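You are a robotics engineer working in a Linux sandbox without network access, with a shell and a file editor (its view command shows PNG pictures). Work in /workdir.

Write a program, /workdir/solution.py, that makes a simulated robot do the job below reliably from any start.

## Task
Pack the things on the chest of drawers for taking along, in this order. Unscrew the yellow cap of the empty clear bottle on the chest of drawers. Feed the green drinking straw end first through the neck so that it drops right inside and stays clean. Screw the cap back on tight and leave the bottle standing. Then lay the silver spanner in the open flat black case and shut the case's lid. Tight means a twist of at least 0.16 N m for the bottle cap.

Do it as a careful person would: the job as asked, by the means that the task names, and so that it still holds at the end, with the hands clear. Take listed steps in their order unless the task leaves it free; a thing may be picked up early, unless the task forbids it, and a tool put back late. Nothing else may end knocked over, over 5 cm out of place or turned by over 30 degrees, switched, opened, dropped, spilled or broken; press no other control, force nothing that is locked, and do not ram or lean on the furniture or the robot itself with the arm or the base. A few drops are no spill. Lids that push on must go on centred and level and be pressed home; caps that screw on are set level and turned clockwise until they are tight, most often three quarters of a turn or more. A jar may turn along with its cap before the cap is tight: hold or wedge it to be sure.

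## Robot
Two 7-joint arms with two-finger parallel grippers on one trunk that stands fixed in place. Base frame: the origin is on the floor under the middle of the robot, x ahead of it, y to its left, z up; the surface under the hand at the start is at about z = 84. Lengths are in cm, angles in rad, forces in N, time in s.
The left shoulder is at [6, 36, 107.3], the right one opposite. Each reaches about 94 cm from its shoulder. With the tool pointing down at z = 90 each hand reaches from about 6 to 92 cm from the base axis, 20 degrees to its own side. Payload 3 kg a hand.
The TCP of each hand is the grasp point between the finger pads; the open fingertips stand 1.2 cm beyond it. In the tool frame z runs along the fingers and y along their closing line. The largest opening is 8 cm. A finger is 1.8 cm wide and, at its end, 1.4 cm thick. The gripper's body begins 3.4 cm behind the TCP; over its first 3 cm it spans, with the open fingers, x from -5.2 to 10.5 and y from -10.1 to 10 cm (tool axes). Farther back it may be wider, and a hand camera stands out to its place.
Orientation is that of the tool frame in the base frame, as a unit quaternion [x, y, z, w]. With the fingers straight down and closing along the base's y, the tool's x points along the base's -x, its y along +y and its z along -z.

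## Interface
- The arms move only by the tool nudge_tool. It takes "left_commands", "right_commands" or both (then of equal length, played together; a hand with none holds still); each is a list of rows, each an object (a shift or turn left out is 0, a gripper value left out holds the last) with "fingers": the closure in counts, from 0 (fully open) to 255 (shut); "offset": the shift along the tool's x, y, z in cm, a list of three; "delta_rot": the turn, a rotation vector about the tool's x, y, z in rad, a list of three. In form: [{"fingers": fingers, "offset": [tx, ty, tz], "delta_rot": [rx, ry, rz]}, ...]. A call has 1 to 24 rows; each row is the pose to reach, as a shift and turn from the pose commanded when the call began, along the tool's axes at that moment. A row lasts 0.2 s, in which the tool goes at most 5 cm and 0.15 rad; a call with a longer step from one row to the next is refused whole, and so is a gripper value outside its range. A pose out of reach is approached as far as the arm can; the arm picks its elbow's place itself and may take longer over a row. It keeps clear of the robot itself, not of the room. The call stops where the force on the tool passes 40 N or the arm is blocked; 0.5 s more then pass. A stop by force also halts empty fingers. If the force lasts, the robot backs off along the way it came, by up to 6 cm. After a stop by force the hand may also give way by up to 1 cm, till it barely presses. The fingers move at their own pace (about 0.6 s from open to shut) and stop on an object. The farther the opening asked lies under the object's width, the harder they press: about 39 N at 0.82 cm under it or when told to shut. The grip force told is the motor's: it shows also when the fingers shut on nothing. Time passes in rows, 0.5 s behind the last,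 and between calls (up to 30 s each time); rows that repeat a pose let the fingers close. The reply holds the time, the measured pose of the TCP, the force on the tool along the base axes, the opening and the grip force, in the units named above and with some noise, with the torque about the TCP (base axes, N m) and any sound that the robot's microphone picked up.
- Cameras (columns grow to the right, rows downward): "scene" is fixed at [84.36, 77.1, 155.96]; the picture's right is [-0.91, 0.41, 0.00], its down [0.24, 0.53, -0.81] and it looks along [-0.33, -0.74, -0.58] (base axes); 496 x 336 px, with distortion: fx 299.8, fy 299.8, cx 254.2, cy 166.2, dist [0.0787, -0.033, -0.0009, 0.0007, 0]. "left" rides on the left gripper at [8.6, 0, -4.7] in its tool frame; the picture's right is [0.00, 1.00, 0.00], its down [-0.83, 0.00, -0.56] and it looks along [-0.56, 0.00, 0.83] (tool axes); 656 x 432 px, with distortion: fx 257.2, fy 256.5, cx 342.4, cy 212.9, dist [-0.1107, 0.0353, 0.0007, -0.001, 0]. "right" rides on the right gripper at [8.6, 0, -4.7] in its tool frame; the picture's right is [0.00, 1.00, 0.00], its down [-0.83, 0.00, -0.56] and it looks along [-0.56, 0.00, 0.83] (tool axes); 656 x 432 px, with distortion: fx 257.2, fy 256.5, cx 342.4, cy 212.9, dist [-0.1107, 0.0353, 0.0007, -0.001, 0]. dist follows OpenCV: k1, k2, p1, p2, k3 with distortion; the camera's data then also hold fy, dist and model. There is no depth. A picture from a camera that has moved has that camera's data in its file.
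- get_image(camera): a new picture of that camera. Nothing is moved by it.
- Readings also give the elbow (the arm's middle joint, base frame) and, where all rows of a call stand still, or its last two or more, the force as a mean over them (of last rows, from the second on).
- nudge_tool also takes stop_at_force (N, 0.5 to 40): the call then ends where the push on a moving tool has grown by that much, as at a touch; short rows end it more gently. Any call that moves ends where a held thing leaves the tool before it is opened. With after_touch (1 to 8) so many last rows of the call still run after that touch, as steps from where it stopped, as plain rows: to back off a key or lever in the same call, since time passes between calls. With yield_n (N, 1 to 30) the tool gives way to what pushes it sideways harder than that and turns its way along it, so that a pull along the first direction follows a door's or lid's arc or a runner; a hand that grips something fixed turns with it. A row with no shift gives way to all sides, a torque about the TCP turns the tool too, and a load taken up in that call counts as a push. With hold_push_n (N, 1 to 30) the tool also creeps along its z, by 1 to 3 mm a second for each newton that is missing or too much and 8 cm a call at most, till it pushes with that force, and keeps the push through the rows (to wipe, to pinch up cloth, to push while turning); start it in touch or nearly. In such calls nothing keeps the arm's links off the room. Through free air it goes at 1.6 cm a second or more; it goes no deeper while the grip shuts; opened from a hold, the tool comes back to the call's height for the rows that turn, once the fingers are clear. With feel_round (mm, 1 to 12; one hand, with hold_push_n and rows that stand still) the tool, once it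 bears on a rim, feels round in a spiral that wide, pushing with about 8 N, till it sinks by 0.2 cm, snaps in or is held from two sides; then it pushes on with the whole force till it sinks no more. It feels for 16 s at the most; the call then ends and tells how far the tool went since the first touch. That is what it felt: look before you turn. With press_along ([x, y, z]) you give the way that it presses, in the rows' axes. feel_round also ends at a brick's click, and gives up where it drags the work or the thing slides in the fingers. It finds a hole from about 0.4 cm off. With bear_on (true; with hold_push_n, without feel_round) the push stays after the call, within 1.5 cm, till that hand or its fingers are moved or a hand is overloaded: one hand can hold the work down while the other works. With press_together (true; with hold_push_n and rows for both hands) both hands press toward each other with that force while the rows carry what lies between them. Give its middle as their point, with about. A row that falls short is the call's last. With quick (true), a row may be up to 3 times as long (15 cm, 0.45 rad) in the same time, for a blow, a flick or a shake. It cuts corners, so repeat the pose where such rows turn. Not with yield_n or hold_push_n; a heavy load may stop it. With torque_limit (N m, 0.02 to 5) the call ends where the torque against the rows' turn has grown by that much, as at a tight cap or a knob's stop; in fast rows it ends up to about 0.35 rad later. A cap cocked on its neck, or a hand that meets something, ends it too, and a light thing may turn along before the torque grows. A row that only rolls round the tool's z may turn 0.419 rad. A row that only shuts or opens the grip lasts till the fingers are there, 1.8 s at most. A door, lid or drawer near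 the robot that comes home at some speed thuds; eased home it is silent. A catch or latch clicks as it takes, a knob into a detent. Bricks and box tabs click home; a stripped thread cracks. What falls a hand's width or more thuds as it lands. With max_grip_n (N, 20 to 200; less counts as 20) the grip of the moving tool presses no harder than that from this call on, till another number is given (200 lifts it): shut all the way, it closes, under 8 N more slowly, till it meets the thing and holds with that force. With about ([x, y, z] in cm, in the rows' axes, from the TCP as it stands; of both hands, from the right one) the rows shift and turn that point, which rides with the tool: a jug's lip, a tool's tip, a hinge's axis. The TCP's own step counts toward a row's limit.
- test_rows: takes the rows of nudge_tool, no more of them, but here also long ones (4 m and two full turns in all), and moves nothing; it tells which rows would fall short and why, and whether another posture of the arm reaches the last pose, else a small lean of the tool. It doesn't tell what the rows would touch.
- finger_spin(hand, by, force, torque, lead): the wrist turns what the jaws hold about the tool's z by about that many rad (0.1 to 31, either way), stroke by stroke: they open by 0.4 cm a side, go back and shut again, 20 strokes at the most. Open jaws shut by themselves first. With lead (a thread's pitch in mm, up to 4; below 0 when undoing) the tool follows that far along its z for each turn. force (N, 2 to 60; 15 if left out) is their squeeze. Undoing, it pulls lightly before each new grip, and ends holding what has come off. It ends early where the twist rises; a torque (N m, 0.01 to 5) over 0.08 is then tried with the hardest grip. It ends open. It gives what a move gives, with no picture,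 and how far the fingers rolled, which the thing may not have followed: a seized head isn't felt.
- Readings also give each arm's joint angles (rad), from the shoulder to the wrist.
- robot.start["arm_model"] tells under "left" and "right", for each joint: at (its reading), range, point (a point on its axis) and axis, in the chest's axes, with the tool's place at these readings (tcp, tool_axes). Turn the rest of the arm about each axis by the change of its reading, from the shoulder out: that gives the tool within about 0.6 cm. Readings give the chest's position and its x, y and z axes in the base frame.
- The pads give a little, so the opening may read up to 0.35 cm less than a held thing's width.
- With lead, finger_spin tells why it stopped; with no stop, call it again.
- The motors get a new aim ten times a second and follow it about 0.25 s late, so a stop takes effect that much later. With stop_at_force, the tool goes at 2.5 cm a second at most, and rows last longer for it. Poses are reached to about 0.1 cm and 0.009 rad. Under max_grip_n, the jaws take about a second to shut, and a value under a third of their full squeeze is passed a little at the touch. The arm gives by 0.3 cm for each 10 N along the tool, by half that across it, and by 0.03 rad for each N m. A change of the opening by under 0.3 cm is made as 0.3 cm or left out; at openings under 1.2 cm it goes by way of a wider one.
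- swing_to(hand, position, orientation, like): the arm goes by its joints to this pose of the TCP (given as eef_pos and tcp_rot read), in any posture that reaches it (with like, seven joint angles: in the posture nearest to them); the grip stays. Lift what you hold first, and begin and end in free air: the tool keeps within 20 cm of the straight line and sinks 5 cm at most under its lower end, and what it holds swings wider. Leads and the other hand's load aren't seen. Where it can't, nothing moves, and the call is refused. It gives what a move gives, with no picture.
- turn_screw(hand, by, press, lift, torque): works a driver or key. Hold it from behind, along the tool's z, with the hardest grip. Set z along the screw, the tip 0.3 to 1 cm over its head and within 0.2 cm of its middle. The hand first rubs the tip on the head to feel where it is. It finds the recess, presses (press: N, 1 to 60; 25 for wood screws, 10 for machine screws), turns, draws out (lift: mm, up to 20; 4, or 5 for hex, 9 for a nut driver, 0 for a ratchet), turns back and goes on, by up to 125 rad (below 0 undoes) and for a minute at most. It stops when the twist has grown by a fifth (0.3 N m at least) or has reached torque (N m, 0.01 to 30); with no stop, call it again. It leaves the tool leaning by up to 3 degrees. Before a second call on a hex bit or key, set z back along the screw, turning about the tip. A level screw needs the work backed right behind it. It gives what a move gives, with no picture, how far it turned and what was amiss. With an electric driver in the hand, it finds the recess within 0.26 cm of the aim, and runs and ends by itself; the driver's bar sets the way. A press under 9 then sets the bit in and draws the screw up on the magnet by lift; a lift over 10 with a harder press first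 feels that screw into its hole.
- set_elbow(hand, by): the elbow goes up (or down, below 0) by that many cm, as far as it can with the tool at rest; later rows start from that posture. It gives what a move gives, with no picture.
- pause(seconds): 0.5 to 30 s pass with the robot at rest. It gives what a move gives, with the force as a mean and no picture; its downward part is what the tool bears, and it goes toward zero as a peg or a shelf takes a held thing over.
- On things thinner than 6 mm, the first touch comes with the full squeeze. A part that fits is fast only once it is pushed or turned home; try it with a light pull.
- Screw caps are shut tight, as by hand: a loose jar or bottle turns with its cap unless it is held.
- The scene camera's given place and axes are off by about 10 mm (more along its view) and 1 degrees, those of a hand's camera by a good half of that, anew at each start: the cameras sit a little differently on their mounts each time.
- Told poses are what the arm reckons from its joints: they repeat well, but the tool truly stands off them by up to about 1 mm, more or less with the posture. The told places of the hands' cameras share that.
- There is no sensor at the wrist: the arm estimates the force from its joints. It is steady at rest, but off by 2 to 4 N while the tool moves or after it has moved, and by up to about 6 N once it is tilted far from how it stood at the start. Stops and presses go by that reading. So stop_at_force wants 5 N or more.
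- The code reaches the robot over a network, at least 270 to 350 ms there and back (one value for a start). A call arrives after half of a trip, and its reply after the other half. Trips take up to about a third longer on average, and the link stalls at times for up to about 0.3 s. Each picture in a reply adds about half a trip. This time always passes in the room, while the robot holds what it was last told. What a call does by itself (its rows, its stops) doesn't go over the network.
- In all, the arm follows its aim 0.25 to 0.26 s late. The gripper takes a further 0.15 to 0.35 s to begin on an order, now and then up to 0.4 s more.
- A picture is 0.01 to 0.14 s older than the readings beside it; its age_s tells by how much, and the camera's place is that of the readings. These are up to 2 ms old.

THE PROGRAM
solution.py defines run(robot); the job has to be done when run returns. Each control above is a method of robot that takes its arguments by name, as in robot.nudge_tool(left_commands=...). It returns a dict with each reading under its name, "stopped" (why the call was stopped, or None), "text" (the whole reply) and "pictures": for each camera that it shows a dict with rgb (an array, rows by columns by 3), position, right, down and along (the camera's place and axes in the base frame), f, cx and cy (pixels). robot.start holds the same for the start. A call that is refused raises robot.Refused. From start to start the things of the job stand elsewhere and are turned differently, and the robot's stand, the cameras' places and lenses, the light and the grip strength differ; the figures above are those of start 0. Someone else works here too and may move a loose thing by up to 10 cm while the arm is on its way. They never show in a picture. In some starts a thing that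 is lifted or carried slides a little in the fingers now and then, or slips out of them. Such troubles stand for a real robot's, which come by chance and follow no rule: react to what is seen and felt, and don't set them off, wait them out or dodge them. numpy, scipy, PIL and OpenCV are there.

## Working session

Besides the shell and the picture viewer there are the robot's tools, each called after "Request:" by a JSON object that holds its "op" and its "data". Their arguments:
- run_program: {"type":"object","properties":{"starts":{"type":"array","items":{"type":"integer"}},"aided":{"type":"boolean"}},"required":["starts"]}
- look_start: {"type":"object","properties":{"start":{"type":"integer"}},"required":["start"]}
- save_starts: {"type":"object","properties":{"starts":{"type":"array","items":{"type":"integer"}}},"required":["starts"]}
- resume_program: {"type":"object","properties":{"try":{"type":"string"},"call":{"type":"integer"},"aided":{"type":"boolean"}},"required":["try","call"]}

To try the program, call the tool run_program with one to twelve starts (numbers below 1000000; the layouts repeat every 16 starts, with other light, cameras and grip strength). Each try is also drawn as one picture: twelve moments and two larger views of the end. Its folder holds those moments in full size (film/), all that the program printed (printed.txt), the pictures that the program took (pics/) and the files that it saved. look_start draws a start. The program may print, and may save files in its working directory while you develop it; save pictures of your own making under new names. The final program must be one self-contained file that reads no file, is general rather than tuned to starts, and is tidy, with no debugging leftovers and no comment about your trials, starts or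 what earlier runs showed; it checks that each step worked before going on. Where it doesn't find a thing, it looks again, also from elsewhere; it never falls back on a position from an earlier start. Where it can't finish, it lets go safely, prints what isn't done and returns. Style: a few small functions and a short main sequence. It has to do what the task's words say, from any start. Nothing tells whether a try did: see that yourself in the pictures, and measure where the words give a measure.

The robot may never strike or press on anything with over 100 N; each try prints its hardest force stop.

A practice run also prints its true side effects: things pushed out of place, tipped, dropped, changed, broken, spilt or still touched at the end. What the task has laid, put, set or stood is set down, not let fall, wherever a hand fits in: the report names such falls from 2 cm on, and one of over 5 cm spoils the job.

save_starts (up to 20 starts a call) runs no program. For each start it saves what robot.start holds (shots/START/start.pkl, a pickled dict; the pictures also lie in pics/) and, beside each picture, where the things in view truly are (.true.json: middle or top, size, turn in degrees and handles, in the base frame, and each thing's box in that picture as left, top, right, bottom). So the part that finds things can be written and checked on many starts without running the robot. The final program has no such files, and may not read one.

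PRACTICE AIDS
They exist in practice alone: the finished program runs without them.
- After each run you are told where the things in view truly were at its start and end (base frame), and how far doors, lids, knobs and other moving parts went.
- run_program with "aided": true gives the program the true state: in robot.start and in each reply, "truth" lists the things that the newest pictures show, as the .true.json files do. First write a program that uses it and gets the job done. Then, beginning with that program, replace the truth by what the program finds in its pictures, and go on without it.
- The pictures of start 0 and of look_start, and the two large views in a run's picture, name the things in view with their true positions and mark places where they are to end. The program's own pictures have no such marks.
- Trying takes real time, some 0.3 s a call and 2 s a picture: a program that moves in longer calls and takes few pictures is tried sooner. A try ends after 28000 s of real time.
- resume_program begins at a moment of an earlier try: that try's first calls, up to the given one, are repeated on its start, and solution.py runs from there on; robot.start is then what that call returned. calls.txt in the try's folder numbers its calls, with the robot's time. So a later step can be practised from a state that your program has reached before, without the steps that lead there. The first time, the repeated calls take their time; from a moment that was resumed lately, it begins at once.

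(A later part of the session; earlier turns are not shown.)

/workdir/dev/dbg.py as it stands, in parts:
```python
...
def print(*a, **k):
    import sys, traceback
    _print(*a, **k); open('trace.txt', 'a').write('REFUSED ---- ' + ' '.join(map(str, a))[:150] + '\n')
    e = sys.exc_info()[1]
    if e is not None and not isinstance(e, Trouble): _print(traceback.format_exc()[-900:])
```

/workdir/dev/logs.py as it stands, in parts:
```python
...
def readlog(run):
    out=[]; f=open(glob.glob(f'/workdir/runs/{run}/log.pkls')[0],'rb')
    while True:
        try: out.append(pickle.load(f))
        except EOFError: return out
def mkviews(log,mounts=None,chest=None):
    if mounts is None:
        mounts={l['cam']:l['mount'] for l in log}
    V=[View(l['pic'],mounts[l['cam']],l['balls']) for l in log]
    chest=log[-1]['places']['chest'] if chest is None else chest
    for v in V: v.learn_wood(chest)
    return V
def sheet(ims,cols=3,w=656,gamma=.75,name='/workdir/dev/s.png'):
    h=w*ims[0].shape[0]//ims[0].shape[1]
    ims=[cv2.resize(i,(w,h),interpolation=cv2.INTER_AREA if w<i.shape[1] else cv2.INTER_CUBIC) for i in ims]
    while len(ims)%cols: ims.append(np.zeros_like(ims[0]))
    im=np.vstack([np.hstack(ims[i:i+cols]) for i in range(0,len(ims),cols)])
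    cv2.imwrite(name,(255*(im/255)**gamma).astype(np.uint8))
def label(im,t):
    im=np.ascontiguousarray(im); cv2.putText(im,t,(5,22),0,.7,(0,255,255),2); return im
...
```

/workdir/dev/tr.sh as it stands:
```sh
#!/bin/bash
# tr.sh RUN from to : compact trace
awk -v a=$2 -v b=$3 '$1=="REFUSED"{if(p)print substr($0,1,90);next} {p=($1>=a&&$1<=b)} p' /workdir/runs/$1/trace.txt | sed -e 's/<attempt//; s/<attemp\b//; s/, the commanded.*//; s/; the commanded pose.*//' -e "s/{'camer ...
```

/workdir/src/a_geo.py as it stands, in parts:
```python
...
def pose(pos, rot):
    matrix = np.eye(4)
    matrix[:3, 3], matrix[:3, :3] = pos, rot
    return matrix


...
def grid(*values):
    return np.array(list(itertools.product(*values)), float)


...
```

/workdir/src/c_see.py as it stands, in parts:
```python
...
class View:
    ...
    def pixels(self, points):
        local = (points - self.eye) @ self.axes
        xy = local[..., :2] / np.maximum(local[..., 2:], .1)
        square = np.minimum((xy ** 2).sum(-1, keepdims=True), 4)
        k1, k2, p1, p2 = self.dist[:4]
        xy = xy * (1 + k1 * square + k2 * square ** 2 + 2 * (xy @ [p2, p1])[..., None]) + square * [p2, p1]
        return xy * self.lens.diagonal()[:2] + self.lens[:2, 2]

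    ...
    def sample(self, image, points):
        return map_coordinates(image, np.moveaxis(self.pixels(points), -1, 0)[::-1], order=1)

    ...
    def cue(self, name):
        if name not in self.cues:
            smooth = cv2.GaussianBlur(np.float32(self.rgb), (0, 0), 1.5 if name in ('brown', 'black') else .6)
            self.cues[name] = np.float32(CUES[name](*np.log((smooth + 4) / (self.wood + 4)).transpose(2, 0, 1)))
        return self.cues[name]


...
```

```bash
cd /workdir/dev && ./tr.sh 035_start51 80 135 150; python - <<'E'
from logs import *
log=readlog('035_start51')
for i,l in enumerate(log[25:50],25):
    t=l['truth']; print(i,l['cam'],l['tag'],[ (k,v.get('centre'),v.get('turn'),v['t']) for k,v in t.items() if 'straw' in k])
print(log[40]['places'])
E
```

```text
80 t178.3 swing<swing<travel<feed_straw L  [65.24,5.55,108.84] F[-0.1,-1.2,-2.1] w0.62 g0.8  dq0.05
REFUSED ---- INJECT drop straw [ 65.24   5.55 108.84]
81 t180.2 grip<swing<travel<feed_straw L [65.22,5.53,108.89] F[-0.1,-0.8,-1.9] w4.91 g0.0 {heard: thud,thud}
82 t181.8 grip<swing<travel<feed_straw L [65.22,5.53,108.89] F[-0.1,-0.8,-1.8] w0.66 g0.2 
83 t183.6 swing<swing<travel<feed_straw L  [62.27,5.75,119.13] F[0.9,-2.6,-1.4] w0.66 g0.1  dq0.05
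84 t185.3 swing<swing<travel<feed_straw L  [57.51,7.26,129.84] F[-0.2,-2.0,-3.6] w0.66 g0.1  dq0.03
85 t185.3 picture<feed_straw L [57.51,7.26,129.84] F[-0.2,-2.0,-3.6] w0.66 g0.1  pic27
86 t185.3 picture<feed_straw R [65.96,-5.56,122.44] F[0.5,0.1,2.3] w3.06 g32.7  pic28
REFUSED ---- feed_straw: the straw is not to be seen in the hand
87 t187.9 grip<let_go<clear_hands<recover L [57.52,7.29,129.83] F[-0.3,-2.6,-3.1] w2.55 g0.2 
88 t191.2 swing<swing<travel<look<look_at_bottle<find_straw<recover<at R  [48.55,-7.85,121.29] F[0.0,2.2,2.4] w3.06 g33.4  dq0.03
89 t191.2 picture<look<look_at_bottle<find_straw<recover<attem R [48.55,-7.85,121.29] F[0.0,2.2,2.4] w3.06 g33.4  pic29
90 t193.5 swing<swing<travel<look<look_at_bottle<find_straw<recover<at R  [41.62,-6.33,117.08] F[-1.5,-0.3,3.1] w3.06 g32.9  dq0.02
91 t193.5 picture<look<look_at_bottle<find_straw<recover<attem R [41.62,-6.33,117.08] F[-1.5,-0.3,3.1] w3.06 g32.9  pic30
92 t196.5 swing<swing<travel<look<look_at_bottle<find_straw<recover<at R  [55.47,-13.58,117.09] F[-2.9,-0.3,4.2] w3.06 g32.9  dq0.02
93 t196.5 picture<look<look_at_bottle<find_straw<recover<attem R [55.47,-13.58,117.09] F[-2.9,-0.3,4.2] w3.06 g32.9  pic31
94 t200.8 swing<swing<travel<look<search<find_straw<recover R  [59.12,-2.49,110.7] F[-1.2,2.3,1.2] w3.06 g32.7  dq0.06
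95 t200.8 picture<look<search<find_straw<recover R [59.12,-2.49,110.7] F[-1.2,2.3,1.2] w3.06 g32.7  pic32
96 t204.0 swing<swing<travel<look<search<find_straw<recover R  [62.75,-10.7,118.61] F[-2.0,1.5,2.8] w3.06 g32.2  dq0.02
97 t204.0 picture<look<search<find_straw<recover R [62.75,-10.7,118.61] F[-2.0,1.5,2.8] w3.06 g32.2  pic33
98 t207.0 swing<swing<travel<look<search<find_straw<recover R  [69.48,-4.3,108.19] F[-1.8,0.5,1.7] w3.06 g33.2  dq0.05
99 t207.0 picture<look<search<find_straw<recover R [69.48,-4.3,108.19] F[-1.8,0.5,1.7] w3.06 g33.2  pic34
100 t210.1 swing<swing<travel<look<search<find_straw<recover R  [70.76,-3.67,114.96] F[0.2,0.3,2.2] w3.06 g32.8  dq0.01
101 t210.1 picture<look<search<find_straw<recover R [70.76,-3.67,114.96] F[0.2,0.3,2.2] w3.06 g32.8  pic35
REFUSED swing_to it found no way there; nothing moved
102 t213.5 swing<swing<travel<look<search<find_straw<recover R  [73.08,-5.04,112.31] F[-0.3,-1.3,2.4] w3.06 g32.6  dq0.05
103 t215.4 swing<swing<travel<look<search<find_straw<recover R  [75.34,-6.45,110.55] F[-2.9,1.1,2.1] w3.06 g32.9  dq0.03
104 t215.4 picture<look<search<find_straw<recover R [75.34,-6.45,110.55] F[-2.9,1.1,2.1] w3.06 g32.9  pic36
105 t219.2 swing<swing<travel<look<search<find_straw<recover R  [72.27,-4.3,107.17] F[-1.0,-0.3,2.4] w3.06 g32.9  dq0.01
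106 t220.8 swing<swing<travel<look<search<find_straw<recover R  [67.77,-3.34,106.21] F[-1.8,-0.8,2.8] w3.06 g33.2  dq0.00
107 t222.3 swing<swing<travel<look<search<find_straw<recover R  [62.13,-2.86,107.27] F[-0.9,1.6,1.0] w3.06 g32.9  dq0.02
108 t222.3 picture<look<search<find_straw<recover R [62.13,-2.86,107.27] F[-0.9,1.6,1.0] w3.06 g32.9  pic37
REFUSED ---- feed_straw: the straw is not to be seen
109 t225.4 swing<swing<travel<look<look_at_bottle<find_straw<recover<at R  [41.85,0.72,118.73] F[0.3,1.2,4.0] w3.06 g32.8  dq0.03
110 t225.4 picture<look<look_at_bottle<find_straw<recover<attem R [41.85,0.72,118.73] F[0.3,1.2,4.0] w3.06 g32.8  pic38
111 t227.9 swing<swing<travel<look<look_at_bottle<find_straw<recover<at R  [41.49,-6.26,117.08] F[0.5,1.2,1.2] w3.06 g32.6  dq0.01
112 t227.9 picture<look<look_at_bottle<find_straw<recover<attem R [41.49,-6.26,117.08] F[0.5,1.2,1.2] w3.06 g32.6  pic39
113 t231.2 swing<swing<travel<look<look_at_bottle<find_straw<recover<at R  [55.49,-13.38,117.01] F[-0.9,-1.0,1.8] w3.06 g33.1  dq0.01
114 t231.2 picture<look<look_at_bottle<find_straw<recover<attem R [55.49,-13.38,117.01] F[-0.9,-1.0,1.8] w3.06 g33.1  pic40
115 t236.1 swing<swing<travel<approach<hold_bottle<screw_cap_on L  [59.88,6.2,127.2] F[-0.5,-2.1,-3.6] w2.55 g0.1  dq0.01
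116 t239.0 swing<swing<travel<approach<hold_bottle<screw_cap_on L  [62.38,12.96,112.87] F[-1.5,-3.4,-1.9] w2.55 g0.1  dq0.02
117 t241.6 swing<swing<travel<approach<hold_bottle<screw_cap_on L  [53.91,17.6,101.01] F[-0.1,-4.5,0.4] w2.55 g0.2  dq0.04
118 t243.3 move<approach<hold_bottle<screw_cap_on L  [53.88,17.56,101.0] F[-1.2,-4.1,0.9] w8.01 g0.1 
119 t243.3 picture<look_again<approach<hold_bottle<screw_cap_on L [53.88,17.56,101.0] F[-1.2,-4.1,0.9] w8.01 g0.1  pic41
120 t245.4 move<approach<hold_bottle<screw_cap_on L  [55.51,12.79,98.44] F[-1.6,-3.1,-0.6] w8.01 g0.1 
121 t245.4 picture<look_again<approach<hold_bottle<screw_cap_on L [55.51,12.79,98.44] F[-1.6,-3.1,-0.6] w8.01 g0.1  pic42
122 t247.4 move<hold_bottle<screw_cap_on L  [57.14,6.86,98.06] F[-2.0,-2.9,-0.8] w8.01 g0.0 
123 t249.5 grip<hold_bottle<screw_cap_on L {max_grip_n: 30} [57.14,6.82,98.11] F[-1.6,-3.2,-0.7] w5.3 g33.1 
124 t251.8 swing<swing<travel<approach<screw_cap_on R  [57.25,6.44,113.0] F[-0.9,0.1,2.0] w3.06 g33.0  dq0.02
125 t252.8 move<approach<screw_cap_on R  [57.23,6.48,112.95] F[-1.9,-0.3,3.3] w3.06 g32.6 
126 t252.8 picture<look_again<approach<screw_cap_on R [57.23,6.48,112.95] F[-1.9,-0.3,3.3] w3.06 g32.6  pic43
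127 t254.4 move<approach<screw_cap_on R  [57.46,6.61,110.55] F[-2.5,1.4,3.8] w3.06 g32.5 
128 t254.4 picture<look_again<approach<screw_cap_on R [57.46,6.61,110.55] F[-2.5,1.4,3.8] w3.06 g32.5  pic44
129 t256.2 move<screw_cap_on R  [57.53,6.66,107.98] F[0.2,-0.1,0.3] w3.06 g32.9 
130 t257.9 move<touch<screw_cap_on R {stop_at_force: 5} [57.57,6.62,107.65] F[-0.2,-2.4,2.0] w3.06 g32.4 {stopped: "row 4 (right hand): FORCE
131 t263.4 screw_cap_on R {hold_push_n: 6,feel_round: 5} [57.36,6.78,106.87] F[-0.5,0.8,2.9] w3.06 g32.8 {stopped: row 2 (right hand): it sank and bea
132 t292.5 spin<screw_cap_on R {by: 12,force: 25,lead: 3,torque: 0.3} [57.32,6.8,106.57] F[-1.3,0.2,4.0] w4.77 g0.1 {stopped: the twist at the wrist r
133 t293.9 grip<let_go<screw_cap_on R [57.32,6.8,106.57] F[-1.4,0.3,4.0] w7.96 g0.0 
134 t299.1 move<withdraw<let_go<screw_cap_on R  [57.49,6.64,113.02] F[-0.9,1.2,1.2] w7.96 g0.0 
135 t300.6 grip<let_go<screw_cap_on L [57.14,6.91,97.99] F[-1.1,-3.2,-0.7] w8.01 g0.0 
25 left look_again<approach<pick_straw<feed_stra [('drinking straw', [77.6, 21.0, 84.3], None, 167.0)]
26 left look_again<approach<pick_straw<feed_stra [('drinking straw', [77.6, 21.0, 84.3], None, 169.2)]
27 left feed_straw<attempt [('drinking straw', [73.4, 14.9, 84.3], None, 185.3)]
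28 right feed_straw<attempt [('drinking straw', [73.4, 14.9, 84.3], None, 185.3)]
29 right look<look_at_bottle<find_straw<recover<a [('drinking straw', [73.4, 14.9, 84.3], None, 191.2)]
30 right look<look_at_bottle<find_straw<recover<a [('drinking straw', [73.4, 14.9, 84.3], None, 193.5)]
31 right look<look_at_bottle<find_straw<recover<a [('drinking straw', [73.4, 14.9, 84.3], None, 196.5)]
32 right look<search<find_straw<recover<attempt [('drinking straw', [73.4, 14.9, 84.3], None, 200.8)]
33 right look<search<find_straw<recover<attempt [('drinking straw', [73.4, 14.9, 84.3], None, 204.0)]
34 right look<search<find_straw<recover<attempt [('drinking straw', [73.4, 14.9, 84.3], None, 207.0)]
35 right look<search<find_straw<recover<attempt [('drinking straw', [73.4, 14.9, 84.3], None, 210.1)]
36 right look<search<find_straw<recover<attempt [('drinking straw', [73.4, 14.9, 84.3], None, 215.4)]
37 right look<search<find_straw<recover<attempt [('drinking straw', [73.4, 14.9, 84.3], None, 222.3)]
38 right look<look_at_bottle<find_straw<recover<a [('drinking straw', [73.4, 14.9, 84.3], None, 225.4)]
39 right look<look_at_bottle<find_straw<recover<a [('drinking straw', [73.4, 14.9, 84.3], None, 227.9)]
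40 right look<look_at_bottle<find_straw<recover<a [('drinking straw', [73.4, 14.9, 84.3], None, 231.2)]
41 left look_again<approach<hold_bottle<screw_ca [('drinking straw', [73.4, 14.9, 84.3], None, 243.3)]
42 left look_again<approach<hold_bottle<screw_ca [('drinking straw', [73.4, 14.9, 84.3], None, 245.4)]
43 right look_again<approach<screw_cap_on<attempt [('drinking straw', [73.4, 14.9, 84.3], None, 252.8)]
44 right look_again<approach<screw_cap_on<attempt [('drinking straw', [73.4, 14.9, 84.3], None, 254.4)]
45 right screw_cap_on<attempt [('drinking straw', [73.4, 14.9, 84.3], None, 302.7)]
46 left screw_cap_on<attempt [('drinking straw', [73.4, 14.9, 84.3], None, 302.7)]
47 right look_again<approach<carry_bottle<put_bot [('drinking straw', [73.4, 14.9, 84.3], None, 311.1)]
48 right look_again<approach<carry_bottle<put_bot [('drinking straw', [73.4, 14.9, 84.3], None, 313.2)]
49 right look_again<carry_bottle<put_bottle_back< [('drinking straw', [73.4, 14.9, 84.3], None, 326.4)]
{'chest': array([77.92,  6.46, -0.79]), 'fan': array([96.5 , 20.56, -0.79]), 'bottle': array([56.82,  6.54,  0.  ]), 'case': array([67.89, -9.52,  0.61]), 'straw': array([77.34, 21.27,  0.78]), 'spanner': array([44.42, -3.88,  1.03])}
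```

```bash
cd /workdir/dev && python logs.py 035_start51 "range(29,41)" 3 620
```

```text
(no output)
```

View /workdir/dev/s.png

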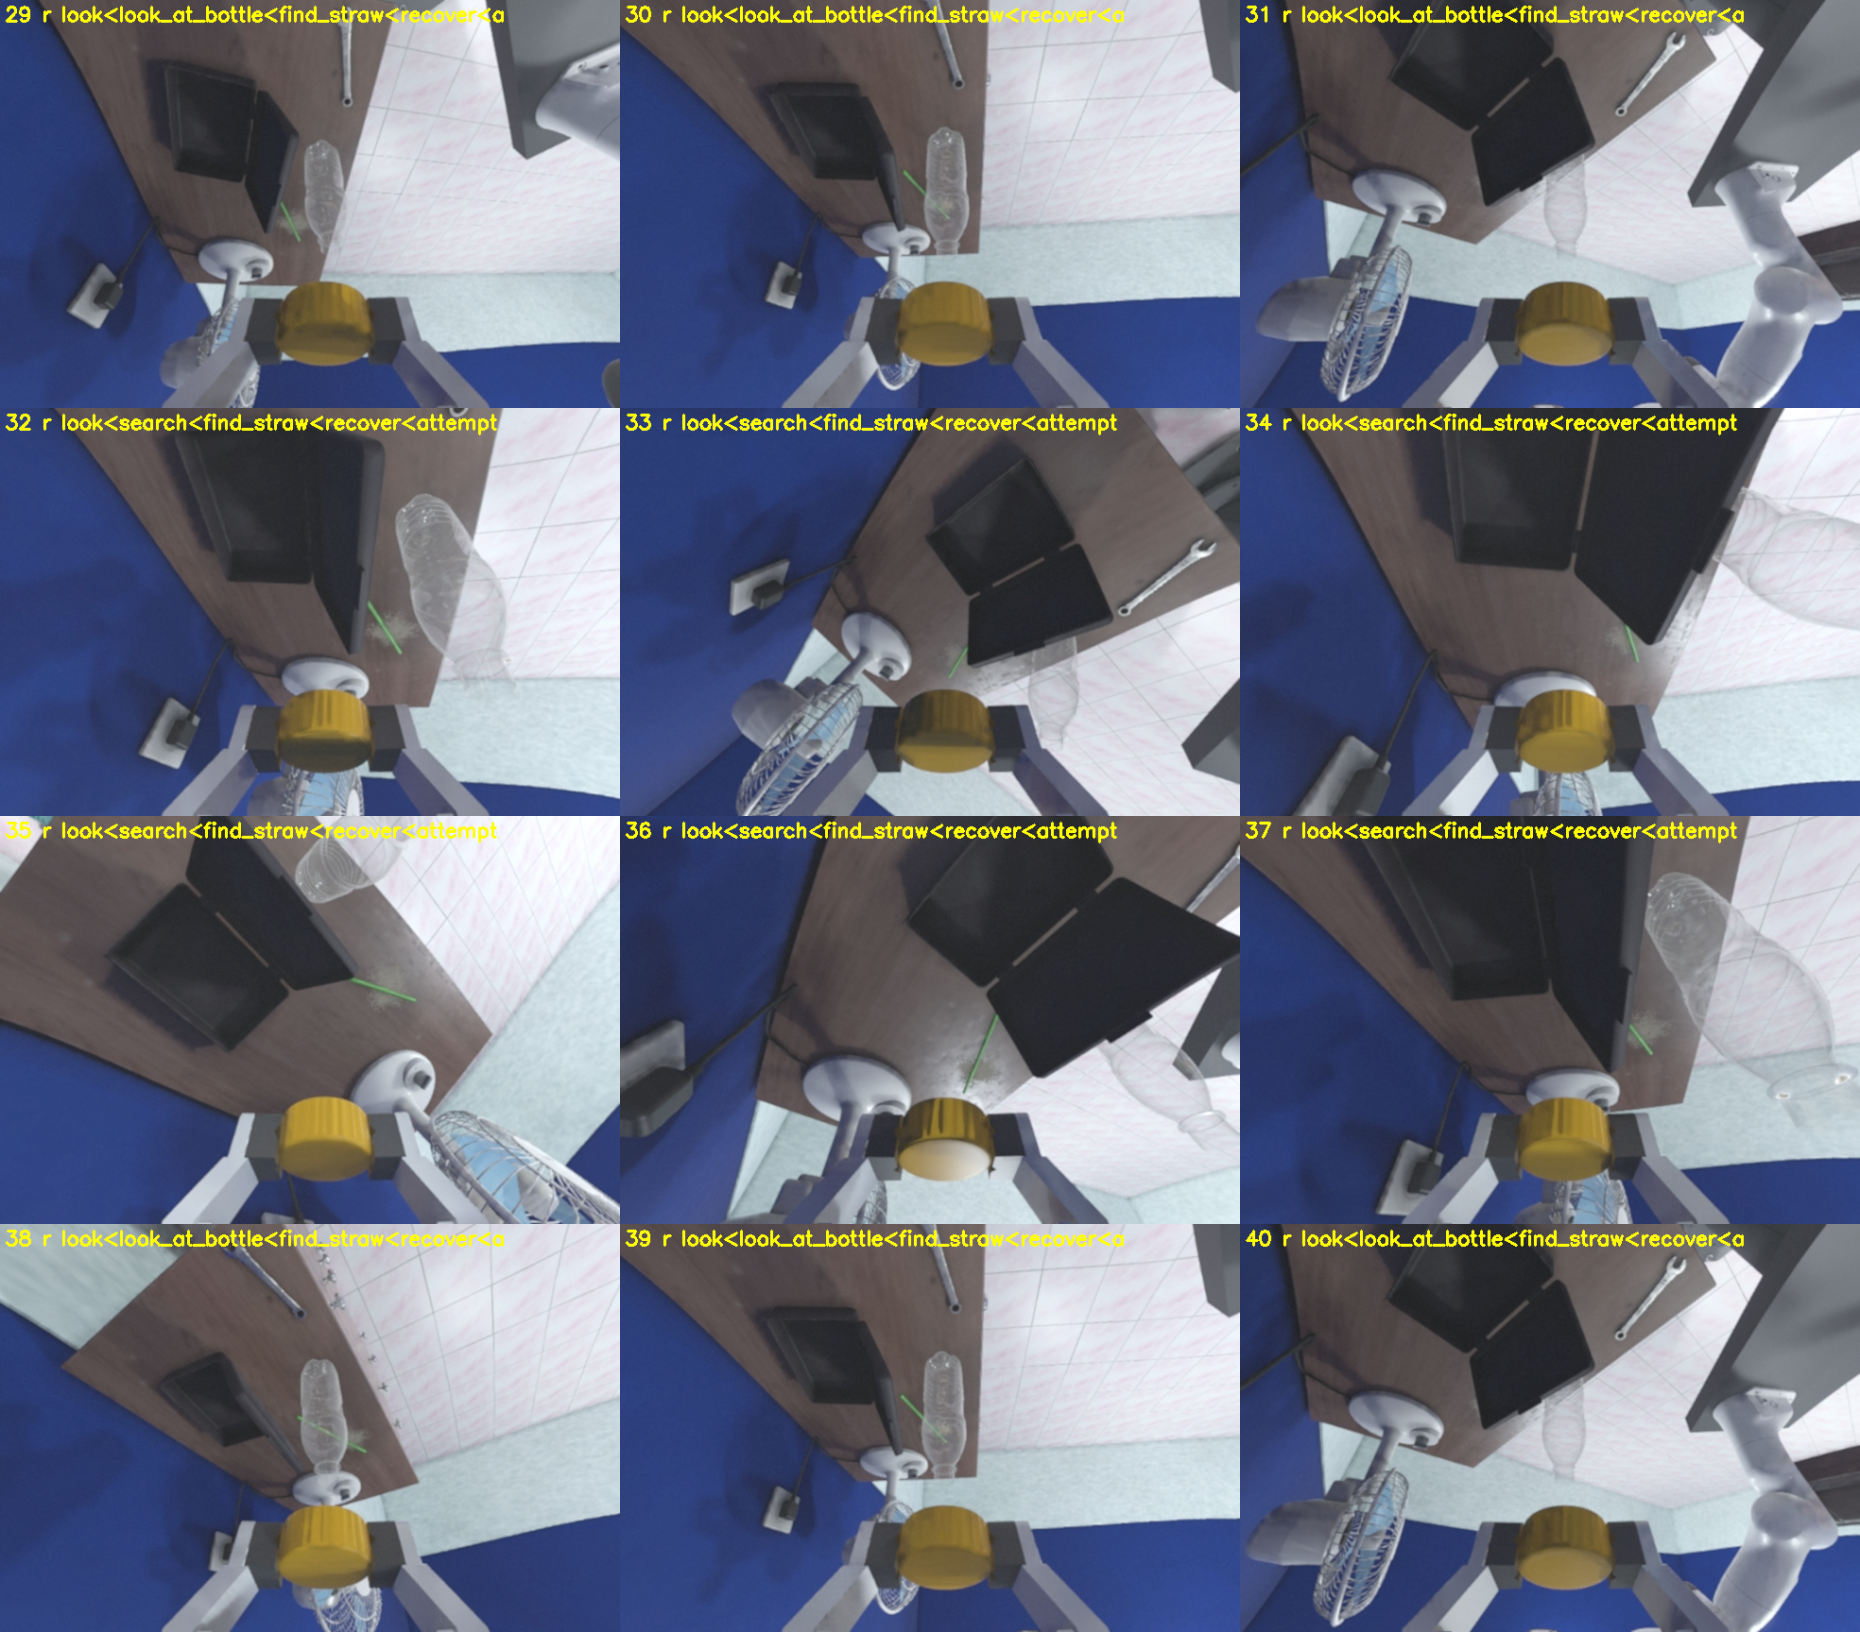

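```bash
cd /workdir/runs && for r in 03[2-5]_start*; do echo "== $r"; grep -E "grip<pick_straw|move<pick_straw|take_rod<pick_straw|missed the straw" $r/trace.txt | sed -E 's/<feed_straw.*attempt//; s/\{max.*200\}//; s/\{.max_grip_n.: 200\}//' | grep -vE "w0\.0[0-9]* |w-0" | cut -c1-130; done 2>/dev/null | sed -e 's/, /,/g' | awk '{printf "%s\n",$0}' | sed -E 's/^[0-9]+ t[0-9.]+ //; s/<pick_straw//; s/move<lift<take_rod/lift/' | awk '/^==/{printf "\n%s",$2;next}{n=split($3,a,","); printf " | %s z%s %s %s %s",substr($1,1,4),a[3],($1=="move"?$4:""),$5,$6}'
```

```text
032_start18
032_start2
032_start34
033_start19 | move z85.35] F[1.5,0.5,-0.4] w2.51 g0.1 | grip z85.33]  w0.63 g0.9 | lift z93.32]  w0.63 g0.9
033_start35 | move z85.31] F[1.7,0.0,-0.4] w2.5 g0.0 | grip z85.33]  w0.62 g1.0 | lift z93.29]  w0.62 g0.7
033_start39 | move z85.28] F[-0.4,1.2,-0.7] w2.5 g0.1 | move z85.35] F[-0.2,0.2,1.3] w2.5 g0.1 | grip z85.36]  w0.61 g1.2 | lift z93.35]  w0.61 g0.6
033_start41 | move z85.22] F[0.8,1.1,-0.9] w2.48 g0.1 | grip z85.31]  w0.63 g0.2 | REFU z  fingers have | move z85.22] F[-1.3,2.6,6.4] w2.48 g0.0 | grip z85.22]  w0.63 g0.8 | lift z93.25]  w0.63 g0.6
033_start42 | move z85.27] F[-2.1,-0.8,2.8] w2.5 g0.1 | grip z85.26]  w0.63 g0.7 | lift z93.23]  w0.63 g0.9
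033_start43 | move z85.34] F[0.1,1.2,-0.2] w2.5 g0.2 | grip z85.34]  w0.62 g0.4 | lift z93.31]  w0.62 g0.5
033_start44 | move z85.32] F[-2.3,1.7,2.3] w2.51 g0.0 | grip z85.31]  w0.62 g0.6 | lift z93.35]  w0.62 g1.1
033_start45 | move z85.33] F[0.1,-1.7,-0.3] w2.5 g0.3 | grip z85.34]  w0.61 g0.8 | lift z93.34]  w0.61 g0.9
033_start46 | move z85.33] F[0.3,1.0,-2.6] w2.5 g0.1 | grip z85.32]  w0.62 g1.0 | lift z93.31]  w0.62 g1.4
033_start47 | move z85.34] F[0.0,1.3,1.4] w2.51 g0.0 | grip z85.32]  w0.62 g1.1 | lift z93.37]  w0.62 g0.3
033_start48 | move z85.35] F[-0.1,1.9,-1.1] w2.5 g0.1 | grip z85.32]  w0.61 g0.8 | lift z93.26]  w0.61 g0.9
033_start6 | move z85.34] F[-0.8,1.0,1.9] w2.51 g0.0 | grip z85.28]  w0.63 g0.9 | lift z93.24]  w0.63 g1.0
034_start19
034_start42
034_start43
034_start48
035_start49 | move z85.33] F[-0.5,-1.2,1.2] w2.51 g0.1 | grip z85.34]  w0.62 g1.1 | lift z93.32]  w0.62 g0.8
035_start50 | move z85.36]  w2.49 g0.0 | grip z85.38]  w0.62 g0.7 | lift z93.39]  w0.62 g0.3
035_start51 | move z85.32] F[1.9,0.1,3.0] w2.51 g0.1 | grip z85.35]  w0.62 g0.9 | lift z93.3]  w0.62 g0.9
035_start52 | move z85.25] F[-1.5,-1.3,0.4] w2.49 g0.0 | grip z85.23]  w0.61 g0.8 | lift z93.27]  w0.61 g1.5
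035_start53 | move z85.42]  w2.5 g0.0 | grip z85.42]  w0.62 g1.0 | lift z93.48]  w0.62 g1.4
035_start54 | move z85.34] F[1.1,0.2,-0.6] w2.52 g0.0 | grip z85.34]  w0.61 g0.8 | lift z93.35]  w0.61 g0.2
035_start55 | move z85.34] F[0.5,0.4,3.5] w2.5 g0.0 | grip z85.36]  w0.62 g0.1 | REFU z  fingers have | move z85.34] F[-0.3,0.9,2.4] w2.5 g0.1 | grip z85.36]  w0.62 g1.1 | lift z93.33]  w0.62 g0.6 | move z85.5] F[0.7,-0.7,2.4] w2.5 g0.1 | grip z85.52]  w0.62 g0.6 | lift z93.46]  w0.62 g0.8
035_start56 | move z85.34] F[0.1,-0.2,-0.9] w2.49 g0.2 | grip z85.37]  w0.62 g0.7 | lift z93.31]  w0.62 g0.4
035_start57 | move z85.39] F[-0.5,0.5,2.5] w2.51 g0.1 | grip z85.38]  w0.62 g1.5 | lift z93.37]  w0.62 g0.5
035_start58 | move z85.33] F[0.6,-0.8,-0.8] w2.5 g0.0 | grip z85.32]  w0.62 g0.2 | REFU z  fingers have | move z85.35] F[0.8,-0.4,0.2] w2.5 g0.1 | grip z85.34]  w0.62 g0.3 | REFU z  fingers have | move z85.29] F[-0.7,-0.9,0.2] w2.5 g0.1 | grip z85.3]  w0.62 g0.3 | REFU z  fingers have | move z85.28] F[1.7,-0.7,0.0] w2.5 g0.1 | grip z85.27]  w0.62 g1.0 | lift z93.26]  w0.62 g0.3
035_start59 | move z85.33] F[1.2,0.0,-0.4] w2.5 g0.1 | grip z85.34]  w0.61 g1.1 | lift z93.37]  w0.61 g0.6
035_start60 | move z85.39] F[-1.1,-1.2,-3.0] w2.5 g0.1 | grip z85.33]  w0.61 g1.0 | lift z93.36]  w0.61 g0.9
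```

```bash
cd /workdir/dev && cat > t_held.py <<'E'
from logs import *
ims=[]
for run in sorted(glob.glob('/workdir/runs/03[35]_*/log.pkls')):
    run=run.split('/')[-2]; log=readlog(run); out=[]
    for i,l in enumerate(log):
        if l['cam']=='left' and l['tag'].startswith('feed_straw') and l['read']['left_width']<1:
            v,=mkviews([l],chest=l['places']['chest']); r=l['read']
            T=pose(r['left_eef_pos'],Rot.from_quat(r['left_tcp_rot']).as_matrix())
            P=grid(np.linspace(-1,1,5),np.arange(-.6,.61,.05),[.85]).reshape(5,-1,3)
            W=T[:3,3]+P@T[:3,:3].T
            out.append((i,*[(v.sample(v.cue(c),W).sum(1)*.05).round(2).tolist() for c in ('green','greenish')]))
            if len(out)==1:
                c=v.pixels(W)[2,12].astype(int); im=l['pic']['rgb'][:,:,::-1].copy()
                for p in v.pixels(W[:,[0,-1]]).reshape(-1,2): cv2.circle(im,tuple(p.astype(int).tolist()),1,(0,0,255),-1)
                ims.append(label(cv2.resize(im[c[1]-90:c[1]+70,c[0]-80:c[0]+80],None,fx=2,fy=2),run[4:]))
    print(run,*out[:2])
sheet(ims,8,240)
E
python t_held.py
```

```text
033_start19 (27, [0.3499999940395355, 0.009999999776482582, 0.0, 0.0, 0.33000001311302185], [0.6600000262260437, 0.49000000953674316, 0.05000000074505806, 0.18000000715255737, 0.5899999737739563]) (29, [0.25999999046325684, 0.0, 0.0, 0.0, 0.46000000834465027], [0.6399999856948853, 0.33000001311302185, 0.07999999821186066, 0.33000001311302185, 0.6499999761581421])
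033_start35 (27, [0.0, 0.029999999329447746, 0.46000000834465027, 0.5299999713897705, 0.5699999928474426], [0.05999999865889549, 0.47999998927116394, 0.7400000095367432, 0.699999988079071, 0.7400000095367432]) (32, [0.0, 0.009999999776482582, 0.4300000071525574, 0.550000011920929, 0.5799999833106995], [0.05000000074505806, 0.3499999940395355, 0.6700000166893005, 0.7400000095367432, 0.7400000095367432])
033_start39 (30, [0.009999999776482582, 0.0, 0.0, 0.09000000357627869, 0.46000000834465027], [0.2800000011920929, 0.0, 0.0, 0.38999998569488525, 0.699999988079071]) (32, [0.0, 0.0, 0.0, 0.12999999523162842, 0.36000001430511475], [0.05000000074505806, 0.0, 0.0, 0.4099999964237213, 0.550000011920929])
033_start41 (30, [0.0, 0.0, 0.0, 0.23999999463558197, 0.46000000834465027], [0.33000001311302185, 0.029999999329447746, 0.0, 0.4699999988079071, 0.6299999952316284]) (35, [0.029999999329447746, 0.0, 0.0, 0.15000000596046448, 0.47999998927116394], [0.46000000834465027, 0.009999999776482582, 0.03999999910593033, 0.49000000953674316, 0.6399999856948853])
033_start42 (27, [0.0, 0.0, 0.0, 0.4399999976158142, 0.5799999833106995], [0.12999999523162842, 0.029999999329447746, 0.07000000029802322, 0.6000000238418579, 0.699999988079071]) (39, [0.0, 0.0, 0.0, 0.4000000059604645, 0.5899999737739563], [0.20000000298023224, 0.07000000029802322, 0.009999999776482582, 0.5600000023841858, 0.7099999785423279])
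033_start43 (27, [0.25999999046325684, 0.10000000149011612, 0.0, 0.0, 0.23999999463558197], [0.5, 0.5099999904632568, 0.09000000357627869, 0.10000000149011612, 0.4699999988079071]) (29, [0.20999999344348907, 0.05000000074505806, 0.0, 0.0, 0.23999999463558197], [0.5299999713897705, 0.47999998927116394, 0.07000000029802322, 0.07999999821186066, 0.5])
033_start44 (27, [0.20999999344348907, 0.0, 0.0, 0.23999999463558197, 0.44999998807907104], [0.6700000166893005, 0.3100000023841858, 0.15000000596046448, 0.5400000214576721, 0.6299999952316284]) (32, [0.17000000178813934, 0.0, 0.0, 0.20000000298023224, 0.4399999976158142], [0.6499999761581421, 0.3199999928474426, 0.05000000074505806, 0.5600000023841858, 0.6200000047683716])
033_start45 (27, [0.05000000074505806, 0.0, 0.0, 0.15000000596046448, 0.41999998688697815], [0.41999998688697815, 0.029999999329447746, 0.0, 0.49000000953674316, 0.6399999856948853]) (30, [0.05000000074505806, 0.0, 0.0, 0.1599999964237213, 0.4399999976158142], [0.4099999964237213, 0.019999999552965164, 0.0, 0.47999998927116394, 0.6399999856948853])
033_start46 (27, [0.11999999731779099, 0.0, 0.0, 0.0, 0.41999998688697815], [0.5600000023841858, 0.009999999776482582, 0.0, 0.12999999523162842, 0.5699999928474426]) (32, [0.10999999940395355, 0.0, 0.0, 0.0, 0.3700000047683716], [0.5199999809265137, 0.03999999910593033, 0.0, 0.009999999776482582, 0.550000011920929])
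033_start47 (31, [0.3499999940395355, 0.18000000715255737, 0.05999999865889549, 0.33000001311302185, 0.5400000214576721], [0.6200000047683716, 0.6299999952316284, 0.47999998927116394, 0.6299999952316284, 0.6600000262260437]) (33, [0.3499999940395355, 0.12999999523162842, 0.07999999821186066, 0.38999998569488525, 0.5400000214576721], [0.5799999833106995, 0.6100000143051147, 0.5400000214576721, 0.6499999761581421, 0.6600000262260437])
033_start48 (24, [0.25, 0.03999999910593033, 0.3100000023841858, 0.5899999737739563, 0.6399999856948853], [0.6100000143051147, 0.5699999928474426, 0.6200000047683716, 0.6800000071525574, 0.7099999785423279]) (26, [0.12999999523162842, 0.10000000149011612, 0.41999998688697815, 0.6000000238418579, 0.6200000047683716], [0.5600000023841858, 0.6000000238418579, 0.6600000262260437, 0.6899999976158142, 0.7099999785423279])
033_start6 (27, [0.20999999344348907, 0.23999999463558197, 0.5400000214576721, 0.5899999737739563, 0.6499999761581421], [0.5899999737739563, 0.6100000143051147, 0.6800000071525574, 0.6800000071525574, 0.75]) (29, [0.14000000059604645, 0.12999999523162842, 0.5, 0.5600000023841858, 0.6299999952316284], [0.5400000214576721, 0.5, 0.6299999952316284, 0.6399999856948853, 0.7099999785423279])
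035_start49 (31, [0.3400000035762787, 0.029999999329447746, 0.0, 0.0, 0.23999999463558197], [0.7300000190734863, 0.5799999833106995, 0.3199999928474426, 0.3199999928474426, 0.6200000047683716]) (33, [0.3499999940395355, 0.10000000149011612, 0.0, 0.0, 0.2199999988079071], [0.7400000095367432, 0.5899999737739563, 0.44999998807907104, 0.3799999952316284, 0.5899999737739563])
035_start50 (24, [0.30000001192092896, 0.15000000596046448, 0.3499999940395355, 0.5400000214576721, 0.5799999833106995], [0.5, 0.5099999904632568, 0.5799999833106995, 0.5899999737739563, 0.6000000238418579]) (30, [0.3499999940395355, 0.10000000149011612, 0.2800000011920929, 0.5400000214576721, 0.5799999833106995], [0.5099999904632568, 0.5299999713897705, 0.5899999737739563, 0.6000000238418579, 0.6000000238418579])
035_start51 (27, [0.0, 0.0, 0.0, 0.0, 0.0], [0.0, 0.0, 0.0, 0.0, 0.0])
035_start52 (24, [0.23000000417232513, 0.07000000029802322, 0.3400000035762787, 0.5799999833106995, 0.6700000166893005], [0.6800000071525574, 0.5099999904632568, 0.6200000047683716, 0.6700000166893005, 0.7400000095367432]) (26, [0.23000000417232513, 0.15000000596046448, 0.36000001430511475, 0.5699999928474426, 0.6700000166893005], [0.6800000071525574, 0.6200000047683716, 0.6600000262260437, 0.6700000166893005, 0.75])
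035_start53 (29, [0.15000000596046448, 0.029999999329447746, 0.18000000715255737, 0.5600000023841858, 0.5899999737739563], [0.6899999976158142, 0.5400000214576721, 0.5699999928474426, 0.6299999952316284, 0.6600000262260437]) (31, [0.029999999329447746, 0.0, 0.12999999523162842, 0.550000011920929, 0.5899999737739563], [0.5899999737739563, 0.3100000023841858, 0.5, 0.6299999952316284, 0.6499999761581421])
035_start54 (27, [0.5299999713897705, 0.3499999940395355, 0.019999999552965164, 0.20999999344348907, 0.5600000023841858], [0.7400000095367432, 0.6899999976158142, 0.6000000238418579, 0.5699999928474426, 0.6700000166893005]) (29, [0.5899999737739563, 0.5400000214576721, 0.23000000417232513, 0.3799999952316284, 0.5600000023841858], [0.7799999713897705, 0.7200000286102295, 0.6200000047683716, 0.6399999856948853, 0.6600000262260437])
035_start55 (30, [0.0, 0.0, 0.0, 0.0, 0.0], [0.0, 0.0, 0.0, 0.0, 0.0]) (38, [0.0, 0.0, 0.0, 0.0, 0.3499999940395355], [0.10999999940395355, 0.0, 0.0, 0.09000000357627869, 0.5699999928474426])
035_start56 (27, [0.15000000596046448, 0.0, 0.0, 0.009999999776482582, 0.47999998927116394], [0.47999998927116394, 0.05999999865889549, 0.0, 0.27000001072883606, 0.5699999928474426]) (29, [0.20000000298023224, 0.0, 0.0, 0.0, 0.4699999988079071], [0.5600000023841858, 0.1899999976158142, 0.009999999776482582, 0.18000000715255737, 0.5400000214576721])
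035_start57 (27, [0.0, 0.09000000357627869, 0.36000001430511475, 0.5299999713897705, 0.5799999833106995], [0.3400000035762787, 0.5, 0.6299999952316284, 0.6399999856948853, 0.6600000262260437]) (29, [0.019999999552965164, 0.05999999865889549, 0.38999998569488525, 0.550000011920929, 0.6200000047683716], [0.5400000214576721, 0.5199999809265137, 0.6399999856948853, 0.6600000262260437, 0.7300000190734863])
035_start58 (36, [0.0, 0.0, 0.0, 0.3700000047683716, 0.49000000953674316], [0.3700000047683716, 0.0, 0.2800000011920929, 0.5799999833106995, 0.6200000047683716]) (38, [0.0, 0.0, 0.0, 0.3700000047683716, 0.47999998927116394], [0.36000001430511475, 0.009999999776482582, 0.2199999988079071, 0.5899999737739563, 0.6200000047683716])
035_start59 (27, [0.07999999821186066, 0.0, 0.0, 0.18000000715255737, 0.3799999952316284], [0.5099999904632568, 0.029999999329447746, 0.0, 0.38999998569488525, 0.5799999833106995]) (29, [0.05000000074505806, 0.0, 0.0, 0.27000001072883606, 0.4099999964237213], [0.47999998927116394, 0.07999999821186066, 0.10000000149011612, 0.5699999928474426, 0.5899999737739563])
035_start60 (27, [0.029999999329447746, 0.0, 0.0, 0.14000000059604645, 0.49000000953674316], [0.5400000214576721, 0.20000000298023224, 0.1599999964237213, 0.5400000214576721, 0.6700000166893005]) (29, [0.009999999776482582, 0.0, 0.0, 0.18000000715255737, 0.4699999988079071], [0.5199999809265137, 0.07999999821186066, 0.14000000059604645, 0.5600000023841858, 0.6600000262260437])
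```

View /workdir/dev/s.png

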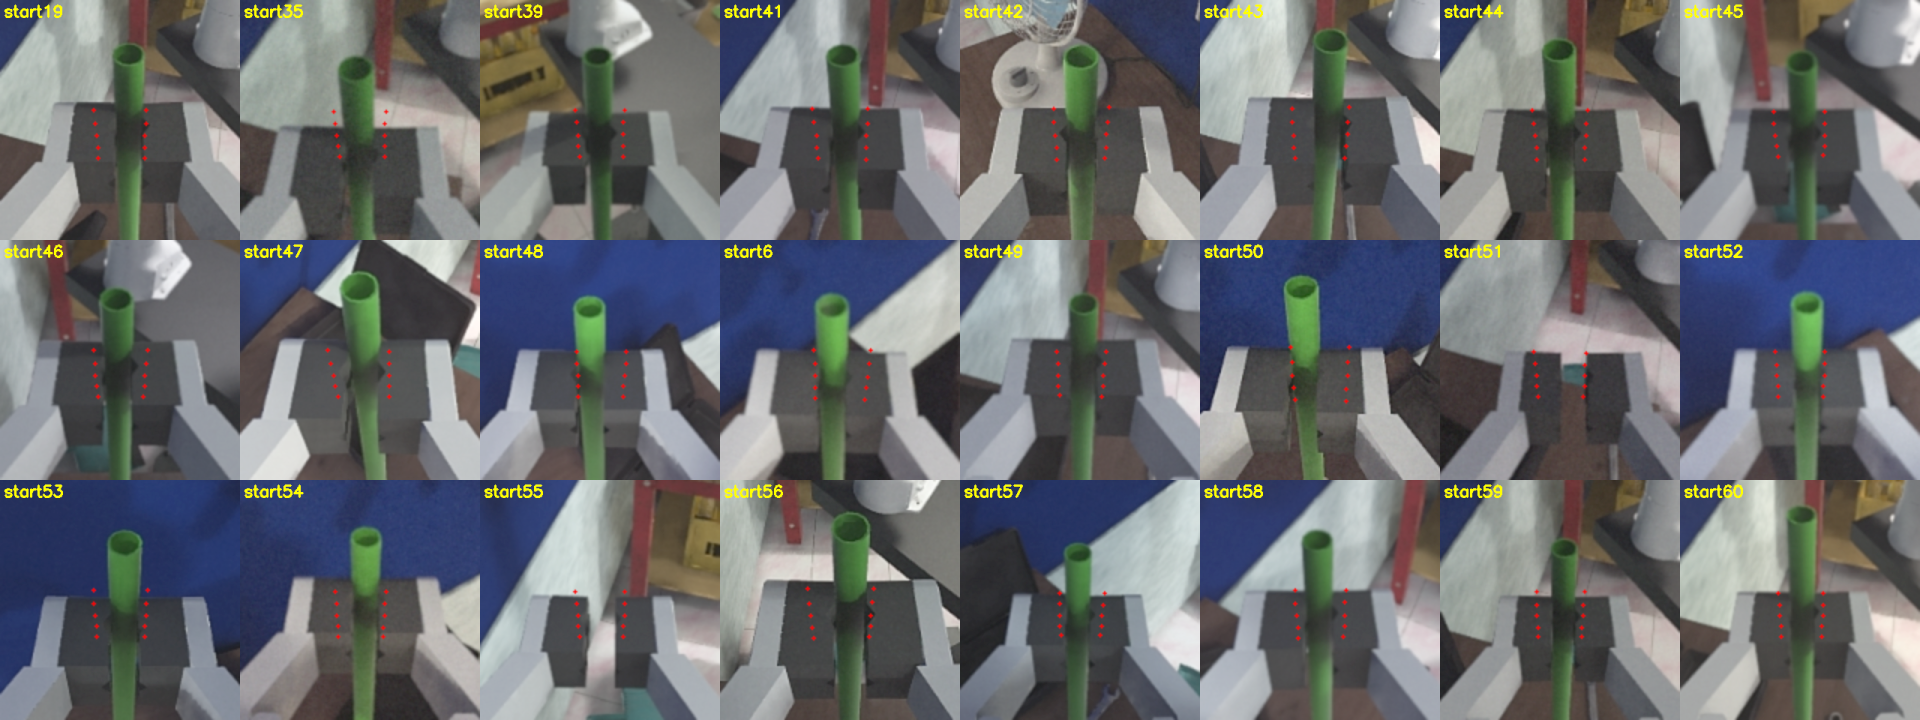

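```bash
cd /workdir/runs && ls -d 0[2-3]*_start* | tr '\n' ' '; echo; for r in 0[2-3]*_start*; do p=$(grep -v "^Done" $r/printed.txt 2>/dev/null | cut -c1-110 | uniq -c | head -6); [ -n "$p" ] && [ -f $r/trace.txt ] && { echo "== $r"; echo "$p"; }; done | tail -150
```

```text
020_start17 020_start18 020_start2 020_start32 020_start5 021_start33 021_start34 021_start35 021_start36 021_start37 021_start38 021_start39 021_start40 021_start41 021_start42 021_start43 021_start48 022_start37 023_start21 023_start27 023_start36 023_start37 023_start38 023_start42 023_start43 023_start48 024_start36 024_start42 024_start43 024_start48 025_start37 026_start38 026_start43 026_start48 027_start38 027_start43 027_start48 028_start36 028_start38 028_start43 028_start48 029_start27 029_start30 029_start36 029_start38 029_start43 029_start48 030_start34 030_start36 030_start37 030_start43 030_start48 031_start1 031_start19 031_start2 031_start3 031_start33 031_start34 031_start35 031_start36 032_start18 032_start2 032_start34 033_start19 033_start35 033_start39 033_start41 033_start42 033_start43 033_start44 033_start45 033_start46 033_start47 033_start48 033_start6 034_start19 034_start42 034_start43 034_start48 035_start49 035_start50 035_start51 035_start52 035_start53 035_start54 035_start55 035_start56 035_start57 035_start58 035_start59 035_start60 
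== 021_start33
      1 put_case_back: the case has moved
== 021_start34
      8 put_case_back: no hand can get at the case
      1 Not done: put_case_back
== 021_start35
      1 put_case_back: stopped in row 23 (right hand): the force on the tool passed its limit at 42 N (the readings ar
== 021_start37
      8 feed_straw: the bottle is not to be seen
      1 Not done: feed_straw, screw_cap_on, put_bottle_back, lay_spanner, lower_lid, latch_lid, put_case_back
== 021_start41
      1 feed_straw: the straw is not to be seen in the hand
      6 screw_cap_on: the bottle is not to be seen
      1 put_case_back: the case has moved
== 021_start42
      1 feed_straw: the straw is not to be seen in the hand
      1 lay_spanner: stopped (right hand): the held thing left the tool; the commanded pose is now the measured one
      7 lay_spanner: no hand can get at the spanner
      1 Not done: lay_spanner, lower_lid, latch_lid, put_case_back
== 021_start43
      1 feed_straw: the straw is not to be seen in the hand
== 021_start48
      1 lay_spanner: stopped (right hand): the held thing left the tool; the commanded pose is now the measured one
      7 lay_spanner: no hand can get at the spanner
      1 Not done: lay_spanner, lower_lid, latch_lid, put_case_back
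== 033_start19
      1 put_bottle_back: the bottle has moved
== 033_start39
      1 feed_straw: stopped in row 2 (left hand): the force on the tool passed its limit at 40 N (the readings are fro
      1 put_case_back: the right hand has not got to its aim
== 033_start41
      1 feed_straw: the fingers have missed the straw
      1 put_bottle_back: the right hand has not got to its aim
== 033_start42
      1 feed_straw: the bottle is not to be seen
      1 feed_straw: the bottle has moved
      6 feed_straw: the left hand cannot bring the straw over the bottle
      1 Not done: feed_straw, screw_cap_on, put_bottle_back, lay_spanner, lower_lid, latch_lid, put_case_back
== 033_start43
      1 put_bottle_back: the bottle has moved
== 033_start45
      8 feed_straw: the straw is not to be seen in the hand
      1 Not done: feed_straw, screw_cap_on, put_bottle_back, lay_spanner, lower_lid, latch_lid, put_case_back
== 033_start46
      1 latch_lid: the case has moved
== 035_start49
      1 INJECT bottle [ 5.2 -2.7]
      1 unscrew_cap: the bottle has moved
      1 latch_lid: the case has moved
== 035_start50
      1 INJECT bottle [ 1.7 -5.3]
      1 feed_straw: the bottle has moved
== 035_start51
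      1 INJECT drop straw [ 65.24   5.55 108.84]
      1 feed_straw: the straw is not to be seen in the hand
      1 feed_straw: the straw is not to be seen
== 035_start52
      1 INJECT bottle [-8.6 -4.8]
      1 screw_cap_on: the bottle has moved
== 035_start53
      1 INJECT straw [-3.3  8.2]
      1 feed_straw: the straw has moved
== 035_start54
      1 lay_spanner: stopped in row 6 (right hand): the held thing left the tool; the commanded pose is now the measur
== 035_start55
      1 feed_straw: the fingers have missed the straw
      1 INJECT drop straw [ 37.37  35.38 114.27]
      1 feed_straw: the straw is not to be seen in the hand
      1 put_case_back: the right hand has not got to its aim
== 035_start56
      1 INJECT case [-5.9  0.4]
      1 lower_lid: the case has moved
== 035_start57
      1 INJECT drop spanner [ 64.66 -14.7  100.1 ]
      1 lay_spanner: the spanner has not met the floor of the case
== 035_start58
      3 feed_straw: the fingers have missed the straw
      1 INJECT drop spanner [74.07 -1.87 98.1 ]
      1 lay_spanner: the spanner has not met the floor of the case
== 035_start59
      1 INJECT spanner [-7.5 -1.4]
      8 lay_spanner: no hand can get at the spanner
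      1 Not done: lay_spanner, lower_lid, latch_lid, put_case_back
== 035_start60
      1 INJECT drop cap [ 70.95 -11.03 123.39]
      1 screw_cap_on: the cap has not come off (the jaws are shut, and hold nothing)
      7 screw_cap_on: the cap is not to be seen
      1 Not done: screw_cap_on, put_bottle_back, lay_spanner, lower_lid, latch_lid, put_case_back
```

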